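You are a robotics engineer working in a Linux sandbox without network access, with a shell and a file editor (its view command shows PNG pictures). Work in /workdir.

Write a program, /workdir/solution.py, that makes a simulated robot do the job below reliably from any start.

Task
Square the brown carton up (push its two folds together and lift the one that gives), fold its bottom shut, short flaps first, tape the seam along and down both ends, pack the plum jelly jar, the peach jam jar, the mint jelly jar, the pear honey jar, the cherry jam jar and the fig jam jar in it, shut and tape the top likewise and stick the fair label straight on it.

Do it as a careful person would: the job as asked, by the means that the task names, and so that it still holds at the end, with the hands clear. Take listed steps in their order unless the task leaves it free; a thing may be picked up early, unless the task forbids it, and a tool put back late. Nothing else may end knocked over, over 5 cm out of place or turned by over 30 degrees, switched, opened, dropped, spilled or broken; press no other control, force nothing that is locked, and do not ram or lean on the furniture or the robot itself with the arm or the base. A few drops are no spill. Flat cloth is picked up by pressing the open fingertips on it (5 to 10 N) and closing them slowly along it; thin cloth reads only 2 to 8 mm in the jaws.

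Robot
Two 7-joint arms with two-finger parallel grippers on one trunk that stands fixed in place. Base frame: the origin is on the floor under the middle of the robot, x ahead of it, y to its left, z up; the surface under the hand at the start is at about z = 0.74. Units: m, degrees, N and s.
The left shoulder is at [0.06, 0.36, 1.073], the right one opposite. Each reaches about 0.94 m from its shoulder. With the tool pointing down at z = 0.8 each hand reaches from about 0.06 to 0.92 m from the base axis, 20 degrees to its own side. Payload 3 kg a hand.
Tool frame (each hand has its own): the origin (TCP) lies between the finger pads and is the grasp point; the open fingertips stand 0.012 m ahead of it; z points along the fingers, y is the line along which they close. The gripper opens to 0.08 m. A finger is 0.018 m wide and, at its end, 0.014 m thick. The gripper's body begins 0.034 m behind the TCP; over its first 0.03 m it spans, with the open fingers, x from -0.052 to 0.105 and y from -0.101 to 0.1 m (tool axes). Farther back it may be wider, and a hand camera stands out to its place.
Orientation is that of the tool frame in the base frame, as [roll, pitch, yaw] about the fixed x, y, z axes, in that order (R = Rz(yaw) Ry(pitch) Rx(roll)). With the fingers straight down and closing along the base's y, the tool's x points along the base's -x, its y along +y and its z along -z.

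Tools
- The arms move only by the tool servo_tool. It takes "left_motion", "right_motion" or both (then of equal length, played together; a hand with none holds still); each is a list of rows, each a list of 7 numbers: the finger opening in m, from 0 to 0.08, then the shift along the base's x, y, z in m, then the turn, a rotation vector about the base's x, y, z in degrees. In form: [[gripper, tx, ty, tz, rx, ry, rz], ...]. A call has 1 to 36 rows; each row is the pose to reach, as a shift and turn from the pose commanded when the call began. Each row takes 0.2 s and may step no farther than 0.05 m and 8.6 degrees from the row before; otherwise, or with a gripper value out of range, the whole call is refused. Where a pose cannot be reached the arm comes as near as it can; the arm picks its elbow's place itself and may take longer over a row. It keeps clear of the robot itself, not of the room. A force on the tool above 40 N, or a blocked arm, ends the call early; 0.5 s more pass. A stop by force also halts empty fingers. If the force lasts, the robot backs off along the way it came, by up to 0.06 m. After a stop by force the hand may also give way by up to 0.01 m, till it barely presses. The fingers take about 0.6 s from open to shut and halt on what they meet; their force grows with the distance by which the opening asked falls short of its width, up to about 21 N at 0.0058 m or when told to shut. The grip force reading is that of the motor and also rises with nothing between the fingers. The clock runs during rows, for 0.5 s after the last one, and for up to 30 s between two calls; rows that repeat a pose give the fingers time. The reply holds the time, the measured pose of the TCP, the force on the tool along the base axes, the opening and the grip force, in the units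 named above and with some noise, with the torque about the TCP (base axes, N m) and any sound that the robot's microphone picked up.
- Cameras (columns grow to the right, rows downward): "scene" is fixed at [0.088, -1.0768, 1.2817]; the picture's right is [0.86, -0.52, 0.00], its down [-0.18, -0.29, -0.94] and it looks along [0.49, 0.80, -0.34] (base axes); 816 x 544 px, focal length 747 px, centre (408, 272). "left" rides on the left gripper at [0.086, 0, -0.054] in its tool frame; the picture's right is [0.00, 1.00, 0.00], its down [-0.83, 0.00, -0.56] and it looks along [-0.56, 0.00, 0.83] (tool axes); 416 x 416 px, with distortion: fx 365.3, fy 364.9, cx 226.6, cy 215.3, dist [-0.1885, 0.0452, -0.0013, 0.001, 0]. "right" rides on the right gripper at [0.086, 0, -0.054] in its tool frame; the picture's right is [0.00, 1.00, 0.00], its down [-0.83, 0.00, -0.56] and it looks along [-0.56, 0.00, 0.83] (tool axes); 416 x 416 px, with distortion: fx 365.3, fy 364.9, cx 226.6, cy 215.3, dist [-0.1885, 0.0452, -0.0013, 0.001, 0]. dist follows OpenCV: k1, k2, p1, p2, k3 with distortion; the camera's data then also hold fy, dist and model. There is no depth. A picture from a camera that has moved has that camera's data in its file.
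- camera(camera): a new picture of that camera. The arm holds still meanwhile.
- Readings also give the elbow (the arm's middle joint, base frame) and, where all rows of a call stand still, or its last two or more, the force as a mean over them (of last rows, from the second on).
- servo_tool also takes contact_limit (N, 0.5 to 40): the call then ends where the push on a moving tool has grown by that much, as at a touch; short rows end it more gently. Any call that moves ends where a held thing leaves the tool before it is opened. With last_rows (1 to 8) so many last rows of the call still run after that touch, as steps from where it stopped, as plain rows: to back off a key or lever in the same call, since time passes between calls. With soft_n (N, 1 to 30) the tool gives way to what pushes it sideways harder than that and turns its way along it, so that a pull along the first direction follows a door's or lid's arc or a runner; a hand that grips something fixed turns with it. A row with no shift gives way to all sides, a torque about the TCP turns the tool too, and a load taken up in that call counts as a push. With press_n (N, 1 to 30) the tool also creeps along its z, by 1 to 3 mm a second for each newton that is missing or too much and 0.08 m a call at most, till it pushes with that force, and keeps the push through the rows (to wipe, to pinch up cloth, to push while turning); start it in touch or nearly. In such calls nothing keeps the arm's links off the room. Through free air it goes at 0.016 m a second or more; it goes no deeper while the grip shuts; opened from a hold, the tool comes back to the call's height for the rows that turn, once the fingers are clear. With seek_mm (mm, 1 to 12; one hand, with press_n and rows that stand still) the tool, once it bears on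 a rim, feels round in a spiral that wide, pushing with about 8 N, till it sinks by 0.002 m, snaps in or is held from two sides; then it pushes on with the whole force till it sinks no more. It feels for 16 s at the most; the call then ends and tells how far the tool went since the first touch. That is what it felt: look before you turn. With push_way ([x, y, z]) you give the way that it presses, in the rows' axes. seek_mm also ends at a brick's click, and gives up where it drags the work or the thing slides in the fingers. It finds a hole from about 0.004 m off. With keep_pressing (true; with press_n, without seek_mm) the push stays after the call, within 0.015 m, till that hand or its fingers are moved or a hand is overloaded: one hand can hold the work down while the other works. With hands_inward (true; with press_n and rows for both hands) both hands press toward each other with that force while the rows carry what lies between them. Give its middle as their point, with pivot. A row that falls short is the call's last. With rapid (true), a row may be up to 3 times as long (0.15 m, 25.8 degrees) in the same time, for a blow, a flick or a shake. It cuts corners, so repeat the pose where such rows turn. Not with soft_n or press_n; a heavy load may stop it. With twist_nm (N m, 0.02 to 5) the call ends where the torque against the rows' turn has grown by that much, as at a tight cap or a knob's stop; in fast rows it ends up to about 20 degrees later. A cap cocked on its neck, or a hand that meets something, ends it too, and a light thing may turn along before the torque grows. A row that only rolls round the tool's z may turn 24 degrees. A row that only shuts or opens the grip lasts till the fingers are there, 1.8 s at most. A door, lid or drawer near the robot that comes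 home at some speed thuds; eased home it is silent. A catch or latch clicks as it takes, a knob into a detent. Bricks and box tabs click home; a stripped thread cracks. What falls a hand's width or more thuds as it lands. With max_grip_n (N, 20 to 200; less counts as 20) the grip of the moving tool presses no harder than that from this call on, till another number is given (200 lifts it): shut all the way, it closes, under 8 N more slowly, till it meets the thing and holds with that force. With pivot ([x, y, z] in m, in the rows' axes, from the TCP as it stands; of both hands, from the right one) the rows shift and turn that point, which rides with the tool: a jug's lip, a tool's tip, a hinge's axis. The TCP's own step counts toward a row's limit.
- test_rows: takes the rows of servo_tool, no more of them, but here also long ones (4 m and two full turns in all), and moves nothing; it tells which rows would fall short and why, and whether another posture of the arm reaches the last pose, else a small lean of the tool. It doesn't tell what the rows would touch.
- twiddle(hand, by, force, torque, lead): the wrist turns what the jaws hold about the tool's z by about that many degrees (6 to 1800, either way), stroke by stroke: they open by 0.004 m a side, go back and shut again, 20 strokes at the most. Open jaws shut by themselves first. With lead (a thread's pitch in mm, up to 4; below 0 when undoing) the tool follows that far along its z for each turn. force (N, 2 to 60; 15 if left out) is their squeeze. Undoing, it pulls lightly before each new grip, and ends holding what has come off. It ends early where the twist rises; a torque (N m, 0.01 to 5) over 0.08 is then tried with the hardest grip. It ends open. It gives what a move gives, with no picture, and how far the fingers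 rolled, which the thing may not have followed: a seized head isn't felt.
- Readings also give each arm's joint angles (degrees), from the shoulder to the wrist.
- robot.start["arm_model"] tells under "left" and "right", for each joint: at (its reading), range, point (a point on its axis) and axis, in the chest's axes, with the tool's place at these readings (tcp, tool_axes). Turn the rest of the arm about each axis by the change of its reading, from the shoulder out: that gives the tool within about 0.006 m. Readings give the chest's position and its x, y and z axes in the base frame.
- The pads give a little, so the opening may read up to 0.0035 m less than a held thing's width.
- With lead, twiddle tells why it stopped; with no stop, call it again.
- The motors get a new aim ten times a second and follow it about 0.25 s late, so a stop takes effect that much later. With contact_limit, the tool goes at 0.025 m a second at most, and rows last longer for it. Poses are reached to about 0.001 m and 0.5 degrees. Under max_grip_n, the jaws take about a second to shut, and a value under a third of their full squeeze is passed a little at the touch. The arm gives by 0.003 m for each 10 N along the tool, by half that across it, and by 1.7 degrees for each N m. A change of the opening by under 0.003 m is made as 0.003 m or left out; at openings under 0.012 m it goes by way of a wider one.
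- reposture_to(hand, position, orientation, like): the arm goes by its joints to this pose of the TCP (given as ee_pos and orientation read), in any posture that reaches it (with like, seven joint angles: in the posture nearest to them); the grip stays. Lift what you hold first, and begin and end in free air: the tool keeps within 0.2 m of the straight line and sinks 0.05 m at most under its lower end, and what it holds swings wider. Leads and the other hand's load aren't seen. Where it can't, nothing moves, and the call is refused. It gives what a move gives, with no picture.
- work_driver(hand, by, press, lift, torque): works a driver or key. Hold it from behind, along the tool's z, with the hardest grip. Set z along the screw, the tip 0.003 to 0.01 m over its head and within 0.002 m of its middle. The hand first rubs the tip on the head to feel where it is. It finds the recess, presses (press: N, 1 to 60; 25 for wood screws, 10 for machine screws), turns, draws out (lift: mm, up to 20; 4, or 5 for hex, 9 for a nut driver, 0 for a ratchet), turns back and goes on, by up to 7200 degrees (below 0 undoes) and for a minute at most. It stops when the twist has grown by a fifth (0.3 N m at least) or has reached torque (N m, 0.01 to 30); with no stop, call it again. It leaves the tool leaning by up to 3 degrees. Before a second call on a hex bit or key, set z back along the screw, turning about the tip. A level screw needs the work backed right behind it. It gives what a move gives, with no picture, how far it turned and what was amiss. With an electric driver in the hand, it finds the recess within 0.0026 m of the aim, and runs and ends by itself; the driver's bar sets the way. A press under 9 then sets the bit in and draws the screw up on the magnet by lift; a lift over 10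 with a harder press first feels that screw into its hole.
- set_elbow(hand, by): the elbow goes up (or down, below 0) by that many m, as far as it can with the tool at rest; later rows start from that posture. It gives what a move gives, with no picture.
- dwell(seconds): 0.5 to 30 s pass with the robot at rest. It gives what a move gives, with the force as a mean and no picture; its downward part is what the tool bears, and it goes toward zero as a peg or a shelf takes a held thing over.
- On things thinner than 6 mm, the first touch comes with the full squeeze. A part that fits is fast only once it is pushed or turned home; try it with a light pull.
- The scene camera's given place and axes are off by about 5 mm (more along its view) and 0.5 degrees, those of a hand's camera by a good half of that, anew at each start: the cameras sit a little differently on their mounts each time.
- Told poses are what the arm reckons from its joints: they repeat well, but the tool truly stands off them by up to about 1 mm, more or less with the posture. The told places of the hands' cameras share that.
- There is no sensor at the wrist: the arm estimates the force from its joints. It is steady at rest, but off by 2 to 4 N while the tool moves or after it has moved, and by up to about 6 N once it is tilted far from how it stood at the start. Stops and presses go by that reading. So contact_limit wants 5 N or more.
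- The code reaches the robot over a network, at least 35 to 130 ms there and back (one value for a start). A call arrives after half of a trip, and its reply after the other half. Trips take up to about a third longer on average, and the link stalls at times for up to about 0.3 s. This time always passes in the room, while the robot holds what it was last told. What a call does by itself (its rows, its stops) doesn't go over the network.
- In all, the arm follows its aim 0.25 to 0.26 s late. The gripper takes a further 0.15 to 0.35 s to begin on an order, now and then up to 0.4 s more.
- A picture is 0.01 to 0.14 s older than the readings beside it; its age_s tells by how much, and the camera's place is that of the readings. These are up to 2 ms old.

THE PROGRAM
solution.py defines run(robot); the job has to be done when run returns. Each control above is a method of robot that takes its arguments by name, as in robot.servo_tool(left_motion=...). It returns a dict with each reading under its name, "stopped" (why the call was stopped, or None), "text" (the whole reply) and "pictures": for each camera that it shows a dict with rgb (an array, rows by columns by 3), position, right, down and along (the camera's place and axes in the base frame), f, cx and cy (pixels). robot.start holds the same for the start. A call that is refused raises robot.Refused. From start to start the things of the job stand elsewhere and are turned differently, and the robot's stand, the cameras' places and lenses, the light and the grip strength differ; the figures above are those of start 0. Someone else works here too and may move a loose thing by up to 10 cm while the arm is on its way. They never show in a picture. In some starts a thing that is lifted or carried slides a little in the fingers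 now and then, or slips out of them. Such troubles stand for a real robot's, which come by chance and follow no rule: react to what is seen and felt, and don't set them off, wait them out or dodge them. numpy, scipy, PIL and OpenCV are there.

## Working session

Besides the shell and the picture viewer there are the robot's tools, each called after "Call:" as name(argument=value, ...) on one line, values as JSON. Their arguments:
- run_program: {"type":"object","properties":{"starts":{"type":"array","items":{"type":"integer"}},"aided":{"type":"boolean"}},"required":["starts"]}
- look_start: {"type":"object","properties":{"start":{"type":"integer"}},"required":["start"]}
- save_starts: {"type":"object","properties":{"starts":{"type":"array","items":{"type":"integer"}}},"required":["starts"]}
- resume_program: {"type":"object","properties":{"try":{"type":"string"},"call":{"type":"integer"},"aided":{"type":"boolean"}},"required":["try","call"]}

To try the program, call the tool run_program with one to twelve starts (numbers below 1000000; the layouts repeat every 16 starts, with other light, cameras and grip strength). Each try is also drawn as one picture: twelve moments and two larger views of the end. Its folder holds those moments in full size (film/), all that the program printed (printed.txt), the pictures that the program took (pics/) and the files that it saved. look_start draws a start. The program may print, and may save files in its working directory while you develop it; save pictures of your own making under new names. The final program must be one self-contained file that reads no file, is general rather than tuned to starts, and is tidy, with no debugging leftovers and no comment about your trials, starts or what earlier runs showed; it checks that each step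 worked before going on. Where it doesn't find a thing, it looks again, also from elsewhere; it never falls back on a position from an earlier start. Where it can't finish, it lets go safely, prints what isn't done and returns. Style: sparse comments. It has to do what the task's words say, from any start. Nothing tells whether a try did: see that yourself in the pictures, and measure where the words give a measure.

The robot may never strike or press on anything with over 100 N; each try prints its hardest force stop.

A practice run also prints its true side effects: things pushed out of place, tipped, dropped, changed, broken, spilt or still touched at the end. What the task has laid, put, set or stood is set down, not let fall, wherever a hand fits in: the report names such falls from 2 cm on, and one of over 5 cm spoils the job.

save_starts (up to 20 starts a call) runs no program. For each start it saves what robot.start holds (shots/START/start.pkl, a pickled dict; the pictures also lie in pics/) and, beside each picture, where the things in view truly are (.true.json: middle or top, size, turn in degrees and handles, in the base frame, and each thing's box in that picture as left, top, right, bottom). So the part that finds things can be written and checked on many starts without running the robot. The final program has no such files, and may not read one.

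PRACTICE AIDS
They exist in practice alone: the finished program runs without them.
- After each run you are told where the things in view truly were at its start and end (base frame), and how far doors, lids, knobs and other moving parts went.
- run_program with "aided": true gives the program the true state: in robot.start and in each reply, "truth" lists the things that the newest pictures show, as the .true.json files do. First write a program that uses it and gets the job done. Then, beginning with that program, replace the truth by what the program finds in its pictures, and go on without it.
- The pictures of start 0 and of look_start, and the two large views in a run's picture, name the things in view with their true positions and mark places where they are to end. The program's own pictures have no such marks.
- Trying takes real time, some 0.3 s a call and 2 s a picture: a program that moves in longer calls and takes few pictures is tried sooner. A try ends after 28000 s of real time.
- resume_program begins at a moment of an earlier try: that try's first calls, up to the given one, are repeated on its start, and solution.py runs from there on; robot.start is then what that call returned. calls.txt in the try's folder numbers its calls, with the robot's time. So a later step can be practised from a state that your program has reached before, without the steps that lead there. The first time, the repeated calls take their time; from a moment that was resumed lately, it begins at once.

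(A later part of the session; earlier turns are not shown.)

```bash
cd /workdir && S='s/ [a-z]{2,3}:-?[0-9]+//g; s/ C\[.*//'; awk '/TROUBLE/{n++} n<2' runs/089_start184/log.txt | sed -E "$S" | grep -v "scan:" | cut -c1-150 | tail -32; ls runs/089_start179/pics | grep png | head -24 | tr '\n' ' '; ls runs/089_start184/pics | grep png | sed -n 10,34p | tr '\n' ' '
```

```text
#56 82s take_jar:958<park:1030 | r [0.756,-0.354,0.798] F[0,0,1] o0.0740 g0 m52/2 
#57 84s shut:619<take_jar:959 | r [0.756,-0.354,0.798] F[0,0,1] o0.0520 g28 m52/2 
#58 85s park:1032<park_jars:1018 | r [0.755,-0.354,0.898] F[-1,0,-1] o0.0520 g28 m62/2 
#59 88s put_down:861<park:1033 | r [0.67,-0.72,0.831] F[0,0,-2] o0.0520 g28 m53/2  
#60 91s lower:606<set_down:865 | r [0.67,-0.72,0.798] F[-1,0,0] o0.0520 g28 m50/2  
#61 92s set_down:866<put_down:862 | r [0.67,-0.72,0.798] F[0,0,2] o0.0740 g0 m50/2  
#62 93s set_down:868<put_down:862 | r [0.67,-0.72,0.824] F[0,0,-1] o0.0740 g0 m53/2  
#63 94s set_down:869<put_down:862 | r [0.67,-0.72,0.898] F[0,1,0] o0.0740 g0 m60/2  
#64 97s take_jar:954<park:1030 | r [0.876,-0.351,0.888] F[0,0,0] o0.0740 g0 m47/2 
#66 99s take_jar:957<park:1030 | r [0.9,-0.349,0.828] F[-2,1,0] o0.0740 g0 m35/2 
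#67 100s take_jar:958<park:1030 | r [0.899,-0.35,0.798] F[0,0,0] o0.0740 g0 m32/2 
#68 102s shut:619<take_jar:959 | r [0.899,-0.349,0.798] F[0,1,0] o0.0518 g28 m32/2 
#69 103s park:1032<park_jars:1018 | r [0.899,-0.35,0.897] F[-1,0,-2] o0.0518 g28 m39/4 
#70 105s put_down:861<park:1033 | r [0.808,-0.459,0.899] F[-2,1,-1] o0.0000 g22 m57/6 
    MOVED fig jam jar [ 0.898 -0.35   0.872] -> [ 0.902 -0.475  0.766] -163.0 90
    TEXT heard: thud
    TEXT stopped in row 4 (right hand): the held thing left the tool; the commanded pose is now the measured one
!!! TROUBLE in making room round the carton: stopped in row 4 (right hand): the held thing left the tool; the commanded pose is now the measured one
#71 106s wait:623<let_go:845 | l [0.6,0.52,0.898] F[1,-2,0] o0.0738 g0 m38/4 | r [0.808,-0.459,0.899] F[-2,0,-1] o0.0000 g22 m57/6 
#72 108s attempt:835<let_go:855 | r [0.79,-0.46,0.945] F[-1,0,-2] o0.0149 g0 m59/6 
#73 109s attempt:835<let_go:856 | r [0.79,-0.46,1.079] F[0,0,0] o0.0149 g0 m68/4 
#74 110s wait:623<let_go:845 | l [0.6,0.52,0.898] F[-1,-1,1] o0.0738 g0 m38/4 | r [0.789,-0.46,1.08] F[-2,0,0] o0.0149 g0 m68/4 
#75 112s attempt:835<let_go:855 | l [0.584,0.521,0.946] F[0,-1,1] o0.0797 g0 m36/4 
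#76 113s attempt:835<let_go:856 | l [0.585,0.521,1.08] F[0,0,1] o0.0797 g0 m43/4 
#77 115s reposture:627<attempt:835 | l [0.58,0.321,1.1] F[1,-1,0] o0.0797 g0 m53/4 q[-13,-6,17,121,2,65,3] 
#78 117s reposture:627<attempt:835 | r [0.58,-0.45,1.1] F[1,1,1] o0.0149 g0 m54/4 q[-9,-5,-1,120,0,65,-10] 
  FIT@80 [0.7589 0.2678] [20.] share [0.86] sd [0.5 0.4] [0.7] err [-3.1 -1.2] dyaw -0.0 
  FIT@82 [ 0.6765 -0.522 ] [-18.5   0.1   1. ] share [0.79] sd [0.8 0.4] [0.3 0.  0. ] err [-2.3 -3.3] dyaw -0.5 
#107 150s see_fallen:904<stand_jar:992 | r [0.821,-0.477,0.961] F[0,0,1] o0.0799 g0 m34/4 
#109 154s take_fallen:979<stand_jar:997 | r [0.906,-0.475,0.821] F[-1,0,-1] o0.0799 g0 m30/2 
#110 156s lower:606<take_fallen:980 | r [0.906,-0.475,0.798] F[-1,1,3] o0.0799 g0 m27/2 
    TEXT stopped in row 10 (right hand): the force on the tool changed by as much as was asked; the commanded pose now lies on the row's line, as far 
000_left.png 000_right.png 000_scene.png 002_left.png 004_right.png 006_left.png 009_right.png 011_left.png 028_left.png 031_right.png 033_left.png 035_right.png 037_left.png 040_right.png 042_left.png 045_right.png 047_left.png 049_right.png 052_left.png 054_right.png 057_left.png 059_right.png 071_left.png 074_right.png 039_left.png 053_right.png 067_right.png 081_right.png 100_left.png 102_right.png 104_left.png 106_right.png 108_left.png 111_right.png 113_left.png 115_right.png 118_left.png 120_right.png 122_left.png 125_right.png 127_left.png 129_right.png 132_right.png 146_left.png 148_right.png 150_left.png 152_right.png 154_left.png 157_right.png 
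```

```bash
cd /workdir; ls; wc -l src/*
```

```text
__pycache__
dev
keep
pics
runs
shots
solution.py
src
start0
v
   69 src/a_geo.py
  153 src/b_see.py
  295 src/c_fit.py
  119 src/d_arms.py
  162 src/e_poses.py
  712 src/f_job.py
 1510 total
```

```bash
cd /workdir; cat src/c_fit.py
```

```text
def block(corner, a, b, c):
    return corner + np.array(list(product((0, 1), repeat=3))) @ np.array([a, b, c])


def drum(foot, radius, height):
    ring = radius * np.array([heading(a) for a in range(0, 360, 12)])
    return foot + np.vstack([ring, ring + height * Z])


def outline(view, solids):
    """Points on the silhouette of convex solids, as weights of their corners, with pixel and outward normal."""
    corners = np.vstack(solids)
    pixels = view.project(corners).astype(np.float32)
    mask = np.zeros(view.rgb.shape[:2], np.uint8)
    rims, normals, first = [], [], 0
    for solid in solids:
        hull = first + cv2.convexHull(pixels[first:first + len(solid)], returnPoints=False).ravel()
        first += len(solid)
        ring = []
        for i, j in zip(hull, np.roll(hull, -1)):
            count = max(1, round(np.linalg.norm(corners[i] - corners[j]) / 0.005))
            weights = np.zeros((count + 1, len(corners)))
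            weights[:, j] = np.linspace(0, 1, count + 1)
            weights[:, i] += 1 - weights[:, j]
            uv = view.project(weights @ corners)
            ring.append(uv)
            along = np.diff(uv, axis=0)
            rims.append((weights[1:] + weights[:-1]) / 2)
            normals.append(along[:, ::-1] * (1, -1) / (np.linalg.norm(along, axis=1)[:, None] + 1e-9))
        cv2.fillPoly(mask, [np.round(np.clip(np.vstack(ring), -2000, 2000) * 16).astype(np.int32)], 1, shift=4)
    rims, normals = np.vstack(rims), np.vstack(normals)
    uv = view.project(rims @ corners)
    free = view.shows(uv, 6)
    for out in (2, 5):
        free &= cv2.remap(mask, (uv + out * normals).astype(np.float32)[None], None, cv2.INTER_NEAREST)[0] == 0
    return rims[free], uv[free], normals[free]


def nearest_edges(view, uv, normals, reach, feature):
    """Pixels along each normal to the nearest place where the feature drops below zero; NaN where it doesn't."""
    offsets = np.arange(-reach - 4, reach + 4.1, 0.5)
    at = uv[:, None] + offsets[:, None] * normals[:, None]
    value = np.where(view.shows(at), feature(view.sample(at)), np.nan)
    drop = value[:, :-4] - value[:, 4:]
    peak = (drop[:, 6:-6] >= drop[:, 5:-7]) & (drop[:, 6:-6] > drop[:, 7:-5]) & (drop[:, 6:-6] > 0.04)
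    peak &= (value[:, 3:-13] > 0.02) & (value[:, 13:-3] < -0.03)
    rows = np.arange(len(uv))
    best = np.where(peak, np.abs(offsets[8:-8]) - 12 * np.minimum(drop[:, 6:-6], 0.3), np.inf).argmin(1)
    a, b, c = (drop[rows, best + k] for k in (5, 6, 7))
    return np.where(peak[rows, best], offsets[8:-8][best] + 0.25 * (a - c) / (a - 2 * b + c - 1e-9), np.nan)


def fit_outline(views, shape, guess, spread, feature=warmth):
    """Moves the numbers of a shape until its silhouette lies on the edges in the views.

    Returns them with the share of the silhouette that found an edge, and their uncertainty."""
    guess, spread = np.array(guess, float), np.array(spread, float)
    now = guess.copy()
    for reach in (28, 20, 14, 9, 6, 4, 3, 3):
        solids = shape(now)
        nudged = [np.vstack(shape(now + 0.01 * step)) for step in np.diag(spread)]
        slopes, gaps = [np.zeros((0, len(now)))], [[]]
        for view in views:
            rims, uv, normals = outline(view, solids)
            if len(uv):
                gaps.append(nearest_edges(view, uv, normals, reach, feature))
                slopes.append(np.array([((view.project(rims @ c) - uv) * normals).sum(1) / 0.01 for c in nudged]).T)
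        gaps, slopes = np.concatenate(gaps), np.vstack(slopes)
        found = np.isfinite(gaps)
        gap, slope, move = gaps[found], slopes[found], np.zeros(len(now))
        for scale in (reach, reach / 2, reach / 4, reach / 4):
            weight = 0.3 / (1 + ((gap - slope @ move) / scale) ** 2) ** 2
            normal = slope.T * weight @ slope + np.eye(len(now))
            move = np.linalg.solve(normal, slope.T * weight @ gap + (guess - now) / spread)
        now += move * spread
    share = (np.abs(gap - slope @ move) < 1.5).sum() / max(len(gaps), 30)
    return now, share, np.sqrt(np.diag(np.linalg.inv(normal))) * spread


def tube(centre, l, n, h, corner, upper, lower):
    """Walls and flaps of the carton; flap angles in the order +l, -l, +n, -n, with 0 in line with the wall."""
    e = l * cosd(corner) + n * sind(corner)
    across = l * sind(corner) - n * cosd(corner)
    solids = []
    for k, (middle, out, along, half) in enumerate((
            (l * LONG / 2, across, e * SHORT, HIGH / 2 - 0.004), (-l * LONG / 2, -across, e * SHORT, HIGH / 2 - 0.004),
            (e * SHORT / 2, n, l * LONG, HIGH / 2), (-e * SHORT / 2, -n, l * LONG, HIGH / 2))):
        solids.append(block(centre + middle - along / 2 - h * half, along, out * BOARD, 2 * half * h))
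        width = along - 0.007 * unit(along)
        for way, angle in ((h, upper[k]), (-h, lower[k])):
            face = out * cosd(angle) + way * sind(angle)
            hinge = centre + middle + out * BOARD / 2 + way * half
            reach = FLAP * (way * cosd(angle) - out * sind(angle))
            solids.append(block(hinge - width / 2 - face * BOARD / 2, width, face * BOARD, reach))
    return solids


def lying_shape(p):
    """p: middle of the wall on the table, yaw of the way from the left fold to the right one, corner angle."""
    l = heading(p[2])
    centre = vec(p[0], p[1], TABLE + BOARD) + SHORT / 2 * (l * cosd(p[3]) + Z * sind(p[3]))
    return tube(centre, l, Z, np.cross(l, Z), p[3], np.zeros(4), np.zeros(4))


def standing_shape(p, upright=False):
    """p: middle, yaw along the seam, corner angle, angles of the four upper flaps."""
    centre = vec(p[0], p[1], rim_height(upright) - HIGH / 2)
    flaps = np.where(p[4:] > 80, 90, p[4:])
    return tube(centre, heading(p[2]), heading(p[2] + 90), Z, p[3], flaps, np.full(4, 90 * upright))


def rim_height(upright):
    return TABLE + HIGH + (BOARD / 2 if upright else FLAP)


def gun_shape(p):
    """p: the place on the handle 85 mm from its end, yaw towards the head, radius of the roll, -1 if upside down."""
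    o, x, y = vec(p[0], p[1], TABLE), heading(p[2]), np.sign(p[4]) * heading(p[2] + 90)
    return [block(o - 0.084 * x - 0.011 * y + 0.017 * Z, 0.131 * x, 0.022 * y, 0.024 * Z),
            drum(o + 0.107 * x + 0.027 * y + 0.004 * Z, p[3], 0.048)]


def label_shape(p, z=LABEL_Z):
    u, v = heading(p[2]), heading(p[2] + 90)
    return [block(vec(p[0], p[1], z) - 0.05 * u - 0.038 * v, 0.1 * u, 0.076 * v, 0.0002 * Z)]


def held_label_shape(p, hand):
    """p: its end's place along and across the fingers, its turn between them, its droop."""
    R = hand[1] @ turn(Y, p[2])
    bend = hand[0] + hand[1] @ vec(p[1], 0, p[0]) + R @ vec(-0.038, 0, 0.025)
    return [block(bend, 0.076 * R[:, 0], R @ way, 0.0002 * R[:, 1]) for way in (-0.025 * Z, 0.075 * turn(X, p[3]) @ Z)]


def fallen_shape(p):
    """p: middle of a jar that lies on its side, yaw towards its lid."""
    return [vec(p[0], p[1], TABLE + 0.026) + drum(-0.032 * Z, 0.025, 0.064) @ tool(heading(p[2]), Z).T]


def feeder_shape(p):
    u, v = heading(p[2]), heading(p[2] + 90)
    return [block(vec(p[0], p[1], TABLE) - 0.05 * u - 0.06 * v, 0.142 * u, 0.12 * v, 0.075 * Z)]


def room(point, solids):
    """Level distance from the point to the nearest solid."""
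    hulls = [cv2.convexHull(solid[:, :2].astype(np.float32)) for solid in solids]
    return min([-cv2.pointPolygonTest(hull, (point[0], point[1]), True) for hull in hulls], default=1.0)


def patches(views, z, test, close=0, trim=0):
    """Connected patches on the level z above the table top that pass the colour test in any view, as points."""
    step, corner = 0.002, vec(0.53, -0.8, z)
    mask = np.any([test(view.plan(corner, (0.55, 1.4), step)) for view in views], 0).astype(np.uint8)
    mask = cv2.morphologyEx(mask, cv2.MORPH_CLOSE, disc(close / step))
    mask = cv2.morphologyEx(mask, cv2.MORPH_OPEN, disc(trim / step))
    count, names = cv2.connectedComponents(mask)
    return [corner[:2] + step * np.argwhere(names == name) for name in range(1, count)]


def bounds(points):
    """Middle, long side, short side and yaw of the long side of the smallest rectangle round the points."""
    middle, (a, b), yaw = cv2.minAreaRect(points.astype(np.float32))
    return vec(*middle), max(a, b), min(a, b), yaw if a > b else yaw + 90


def nearest_turn(yaw, to, period):
    return to + (yaw - to + period / 2) % period - period / 2


def best_fit(views, shape, guesses, spread, least, feature=warmth):
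    """The first guess is the expected one; another has to fit clearly better."""
    fits = [fit_outline(views, shape, guess, spread, feature) for guess in guesses]
    numbers, share, _ = max(fits, key=lambda fit: fit[1] + 0.06 * (fit is fits[0]), default=(None, 0, None))
    return numbers if share >= least else None


def find_gun(view):
    hubs = [p.mean(0) for p in patches([view], TABLE + 0.055, is_red, 0.004, 0.024)]
    bars = [bounds(p) for p in patches([view], TABLE + 0.04, is_red, 0.004, 0.007)]
    guesses = []
    for middle, long, _, axis in (bar for bar in bars if bar[1] > 0.08 and bar[2] < 0.05):
        for hub in (hub for hub in hubs if 0.09 < apart(hub, middle) < 0.16):
            yaw = math.degrees(math.atan2(*(hub - middle)[::-1])) - 12
            guesses.append([*(hub - 0.11 * heading(yaw + 14)[:2]), yaw, 0.054, 1])
        # Upside down, a grey plate hides most of the roll.
        for yaw in (axis, axis + 180):
            x, y = heading(yaw), heading(yaw + 90)
            o = vec(*middle, TABLE + 0.05) + (long / 2 - 0.033) * x
            plate, roll = (view.along(o + 0.085 * x - s * y, o + 0.125 * x - s * y) for s in (0.01, 0.066))
            if np.median(unlike(plate, GREY)) < 0.04 and np.median(warmth(roll)) > 0.1:
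                guesses.append([*o[:2], nearest_turn(yaw, 0, 360), 0.054, -1])
    return best_fit([view], gun_shape, guesses, (0.02, 0.02, 8, 0.003, 0.01), 0.5)


def find_label(view, z=LABEL_Z):
    guesses = []
    for patch in patches([view], z, lambda rgb: whiteness(rgb) > 0, 0.012, 0.012):
        middle, long, short, yaw = bounds(patch)
        if abs(long - 0.1) < 0.02 and abs(short - 0.076) < 0.015:
            ends = vec(*middle, z) + np.outer((0.038, -0.038), heading(yaw))
            bars = view.sample(view.project(ends[:, None] + np.outer(np.linspace(-0.03, 0.03, 20), heading(yaw + 90))))
            guesses.append([*middle, nearest_turn(yaw + 180 * warmth(bars).mean(1).argmax(), 0, 360)])
    return best_fit([view], lambda p: label_shape(p, z), guesses, (0.01, 0.01, 5), 0.4, whiteness)


def find_flat_carton(views):
    guesses = []
    for patch in patches(views, TABLE + 0.008, is_card, 0.01, 0.03):
        middle, long, short, yaw = bounds(patch)
        if long > 0.28 and short > 0.18:
            yaw = nearest_turn(yaw, -90, 180)
            guesses.append([*(middle - SHORT / 2 * heading(yaw)[:2]), yaw, 2])
    return best_fit(views, lying_shape, guesses, (0.02, 0.02, 8, 0.3), 0.5)


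def jam_colour(view, lid):
    """Mean of the most colourful places on the side of the jar."""
    tints = tint(jar_side(view, lid))
    return tints[np.argsort(np.ptp(tints, axis=1))[-35:]].mean(0)


def fallen_score(view, middles, yaw):
    """How well the view shows jam, a pale glass neck and a gold lid along a jar that lies at each of the middles."""
    def size(v):
        return np.linalg.norm(v, axis=-1) + 1e-6

    def hues(ring, *alongs):
        points = np.hstack([middles + ring + along * heading(yaw) for along in alongs])
        return tint(view.sample(view.project(points))) - GLASS

    def share(found, hue, least):
        alike = ((found * hue).sum(-1) / size(found) / size(hue) - 0.85) / 0.1
        return (alike.clip(0, 1) * (size(found) / least - 1).clip(0, 1)).mean(1)

    middles = np.c_[middles, np.full(len(middles), TABLE + 0.026)][:, None]
    side = np.cross(view.eye - middles, heading(yaw))
    side /= size(side)[..., None]
    arc = 0.025 * np.hstack([np.cross(heading(yaw), side) * cosd(a) + side * sind(a) for a in range(-54, 55, 18)])
    body = hues(arc, 0.013, -0.026)
    jam = np.median(body, 1, keepdims=True)
    flanks = share(hues(0.029 * np.hstack([side, -side]), 0.013, -0.006, -0.026), jam, 0.065)
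    neck = (1 / (1 + (size(hues(arc, 0.0205)) / 0.12) ** 3)).mean(1)
    return share(body, jam, 0.065) ** 2 * (1 - 0.7 * flanks) * neck * share(hues(arc, 0.0255, 0.029), GOLD - GLASS, 0.08)


def find_fallen_jar(view, near):
    """A jar on its side, clear of the things near."""
    gold = patches([view], TABLE + 0.05, lambda rgb: unlike(rgb, GOLD) < 0.08, 0.004)
    bands = [p for patch in gold for p in patch if 0.55 < p[0] < 0.95]
    fits = []
    for yaw in range(0, 360, 10) if bands else ():
        middles = bands - 0.0275 * heading(yaw)[:2]
        scores = fallen_score(view, middles, yaw)
        fits += [(score, *middle, yaw) for score, middle in zip(scores, middles) if score > 0.45]
    guess = next((fit[1:] for fit in sorted(fits, reverse=True) if room(fit[1:], near) > 0.018), None)
    return guess and fit_outline([view], fallen_shape, guess, (0.001, 0.001, 2), lambda rgb: unlike(rgb, GREEN) / 0.05 - 1)[0]


def overlap(views, solids):
    """How much more card than table the solids cover in the views."""
    total = 0
    for view in views:
        mask = np.zeros(view.card.shape, np.uint8)
        for solid in solids:
            cv2.fillConvexPoly(mask, cv2.convexHull(np.clip(view.project(solid) / 4, -999, 999).astype(np.int32)), 1)
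        total += view.card[mask > 0].sum()
    return total


def find_carton(views, shape, guesses, spread):
    found = best_fit(views, shape, guesses, spread, 0.55)
    if found is None:
        shifts = np.arange(-0.12, 0.13, 0.03)
        places = [guess + np.r_[dx, dy, yaw, np.zeros(len(guess) - 3)]
                  for guess, dx, dy, yaw in product(guesses[:3], shifts, shifts, range(-45, 46, 15))]
        places.sort(key=lambda p: -overlap(views, shape(p)))
        found = best_fit(views, shape, places[:5], spread, 0.45)
    return found


def camera_mount(sightings, lids):
    """Offset of a hand camera that brings its sightings (view, lid number, pixel) of the same lids together."""
    spread = vec(0.003, 0.003, 0.003, 0.006, 0.006, 0.006)

    def misfit(p):
        places = np.array(lids) + np.pad(p[6:].reshape(-1, 2), ((0, 0), (0, 1))) * 0.01
        for view, _, _ in sightings:
            view.remount(p[:6] * spread)
        return np.concatenate([(view.project(places[k]) - uv) / 0.6 for view, k, uv in sightings] + [p[:6]])

    fit = least_squares(misfit, np.zeros(6 + 2 * len(lids)), loss="soft_l1", f_scale=2)
    return fit.x[:6] * spread, np.abs(fit.fun[:-6]).max() * 0.6
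```

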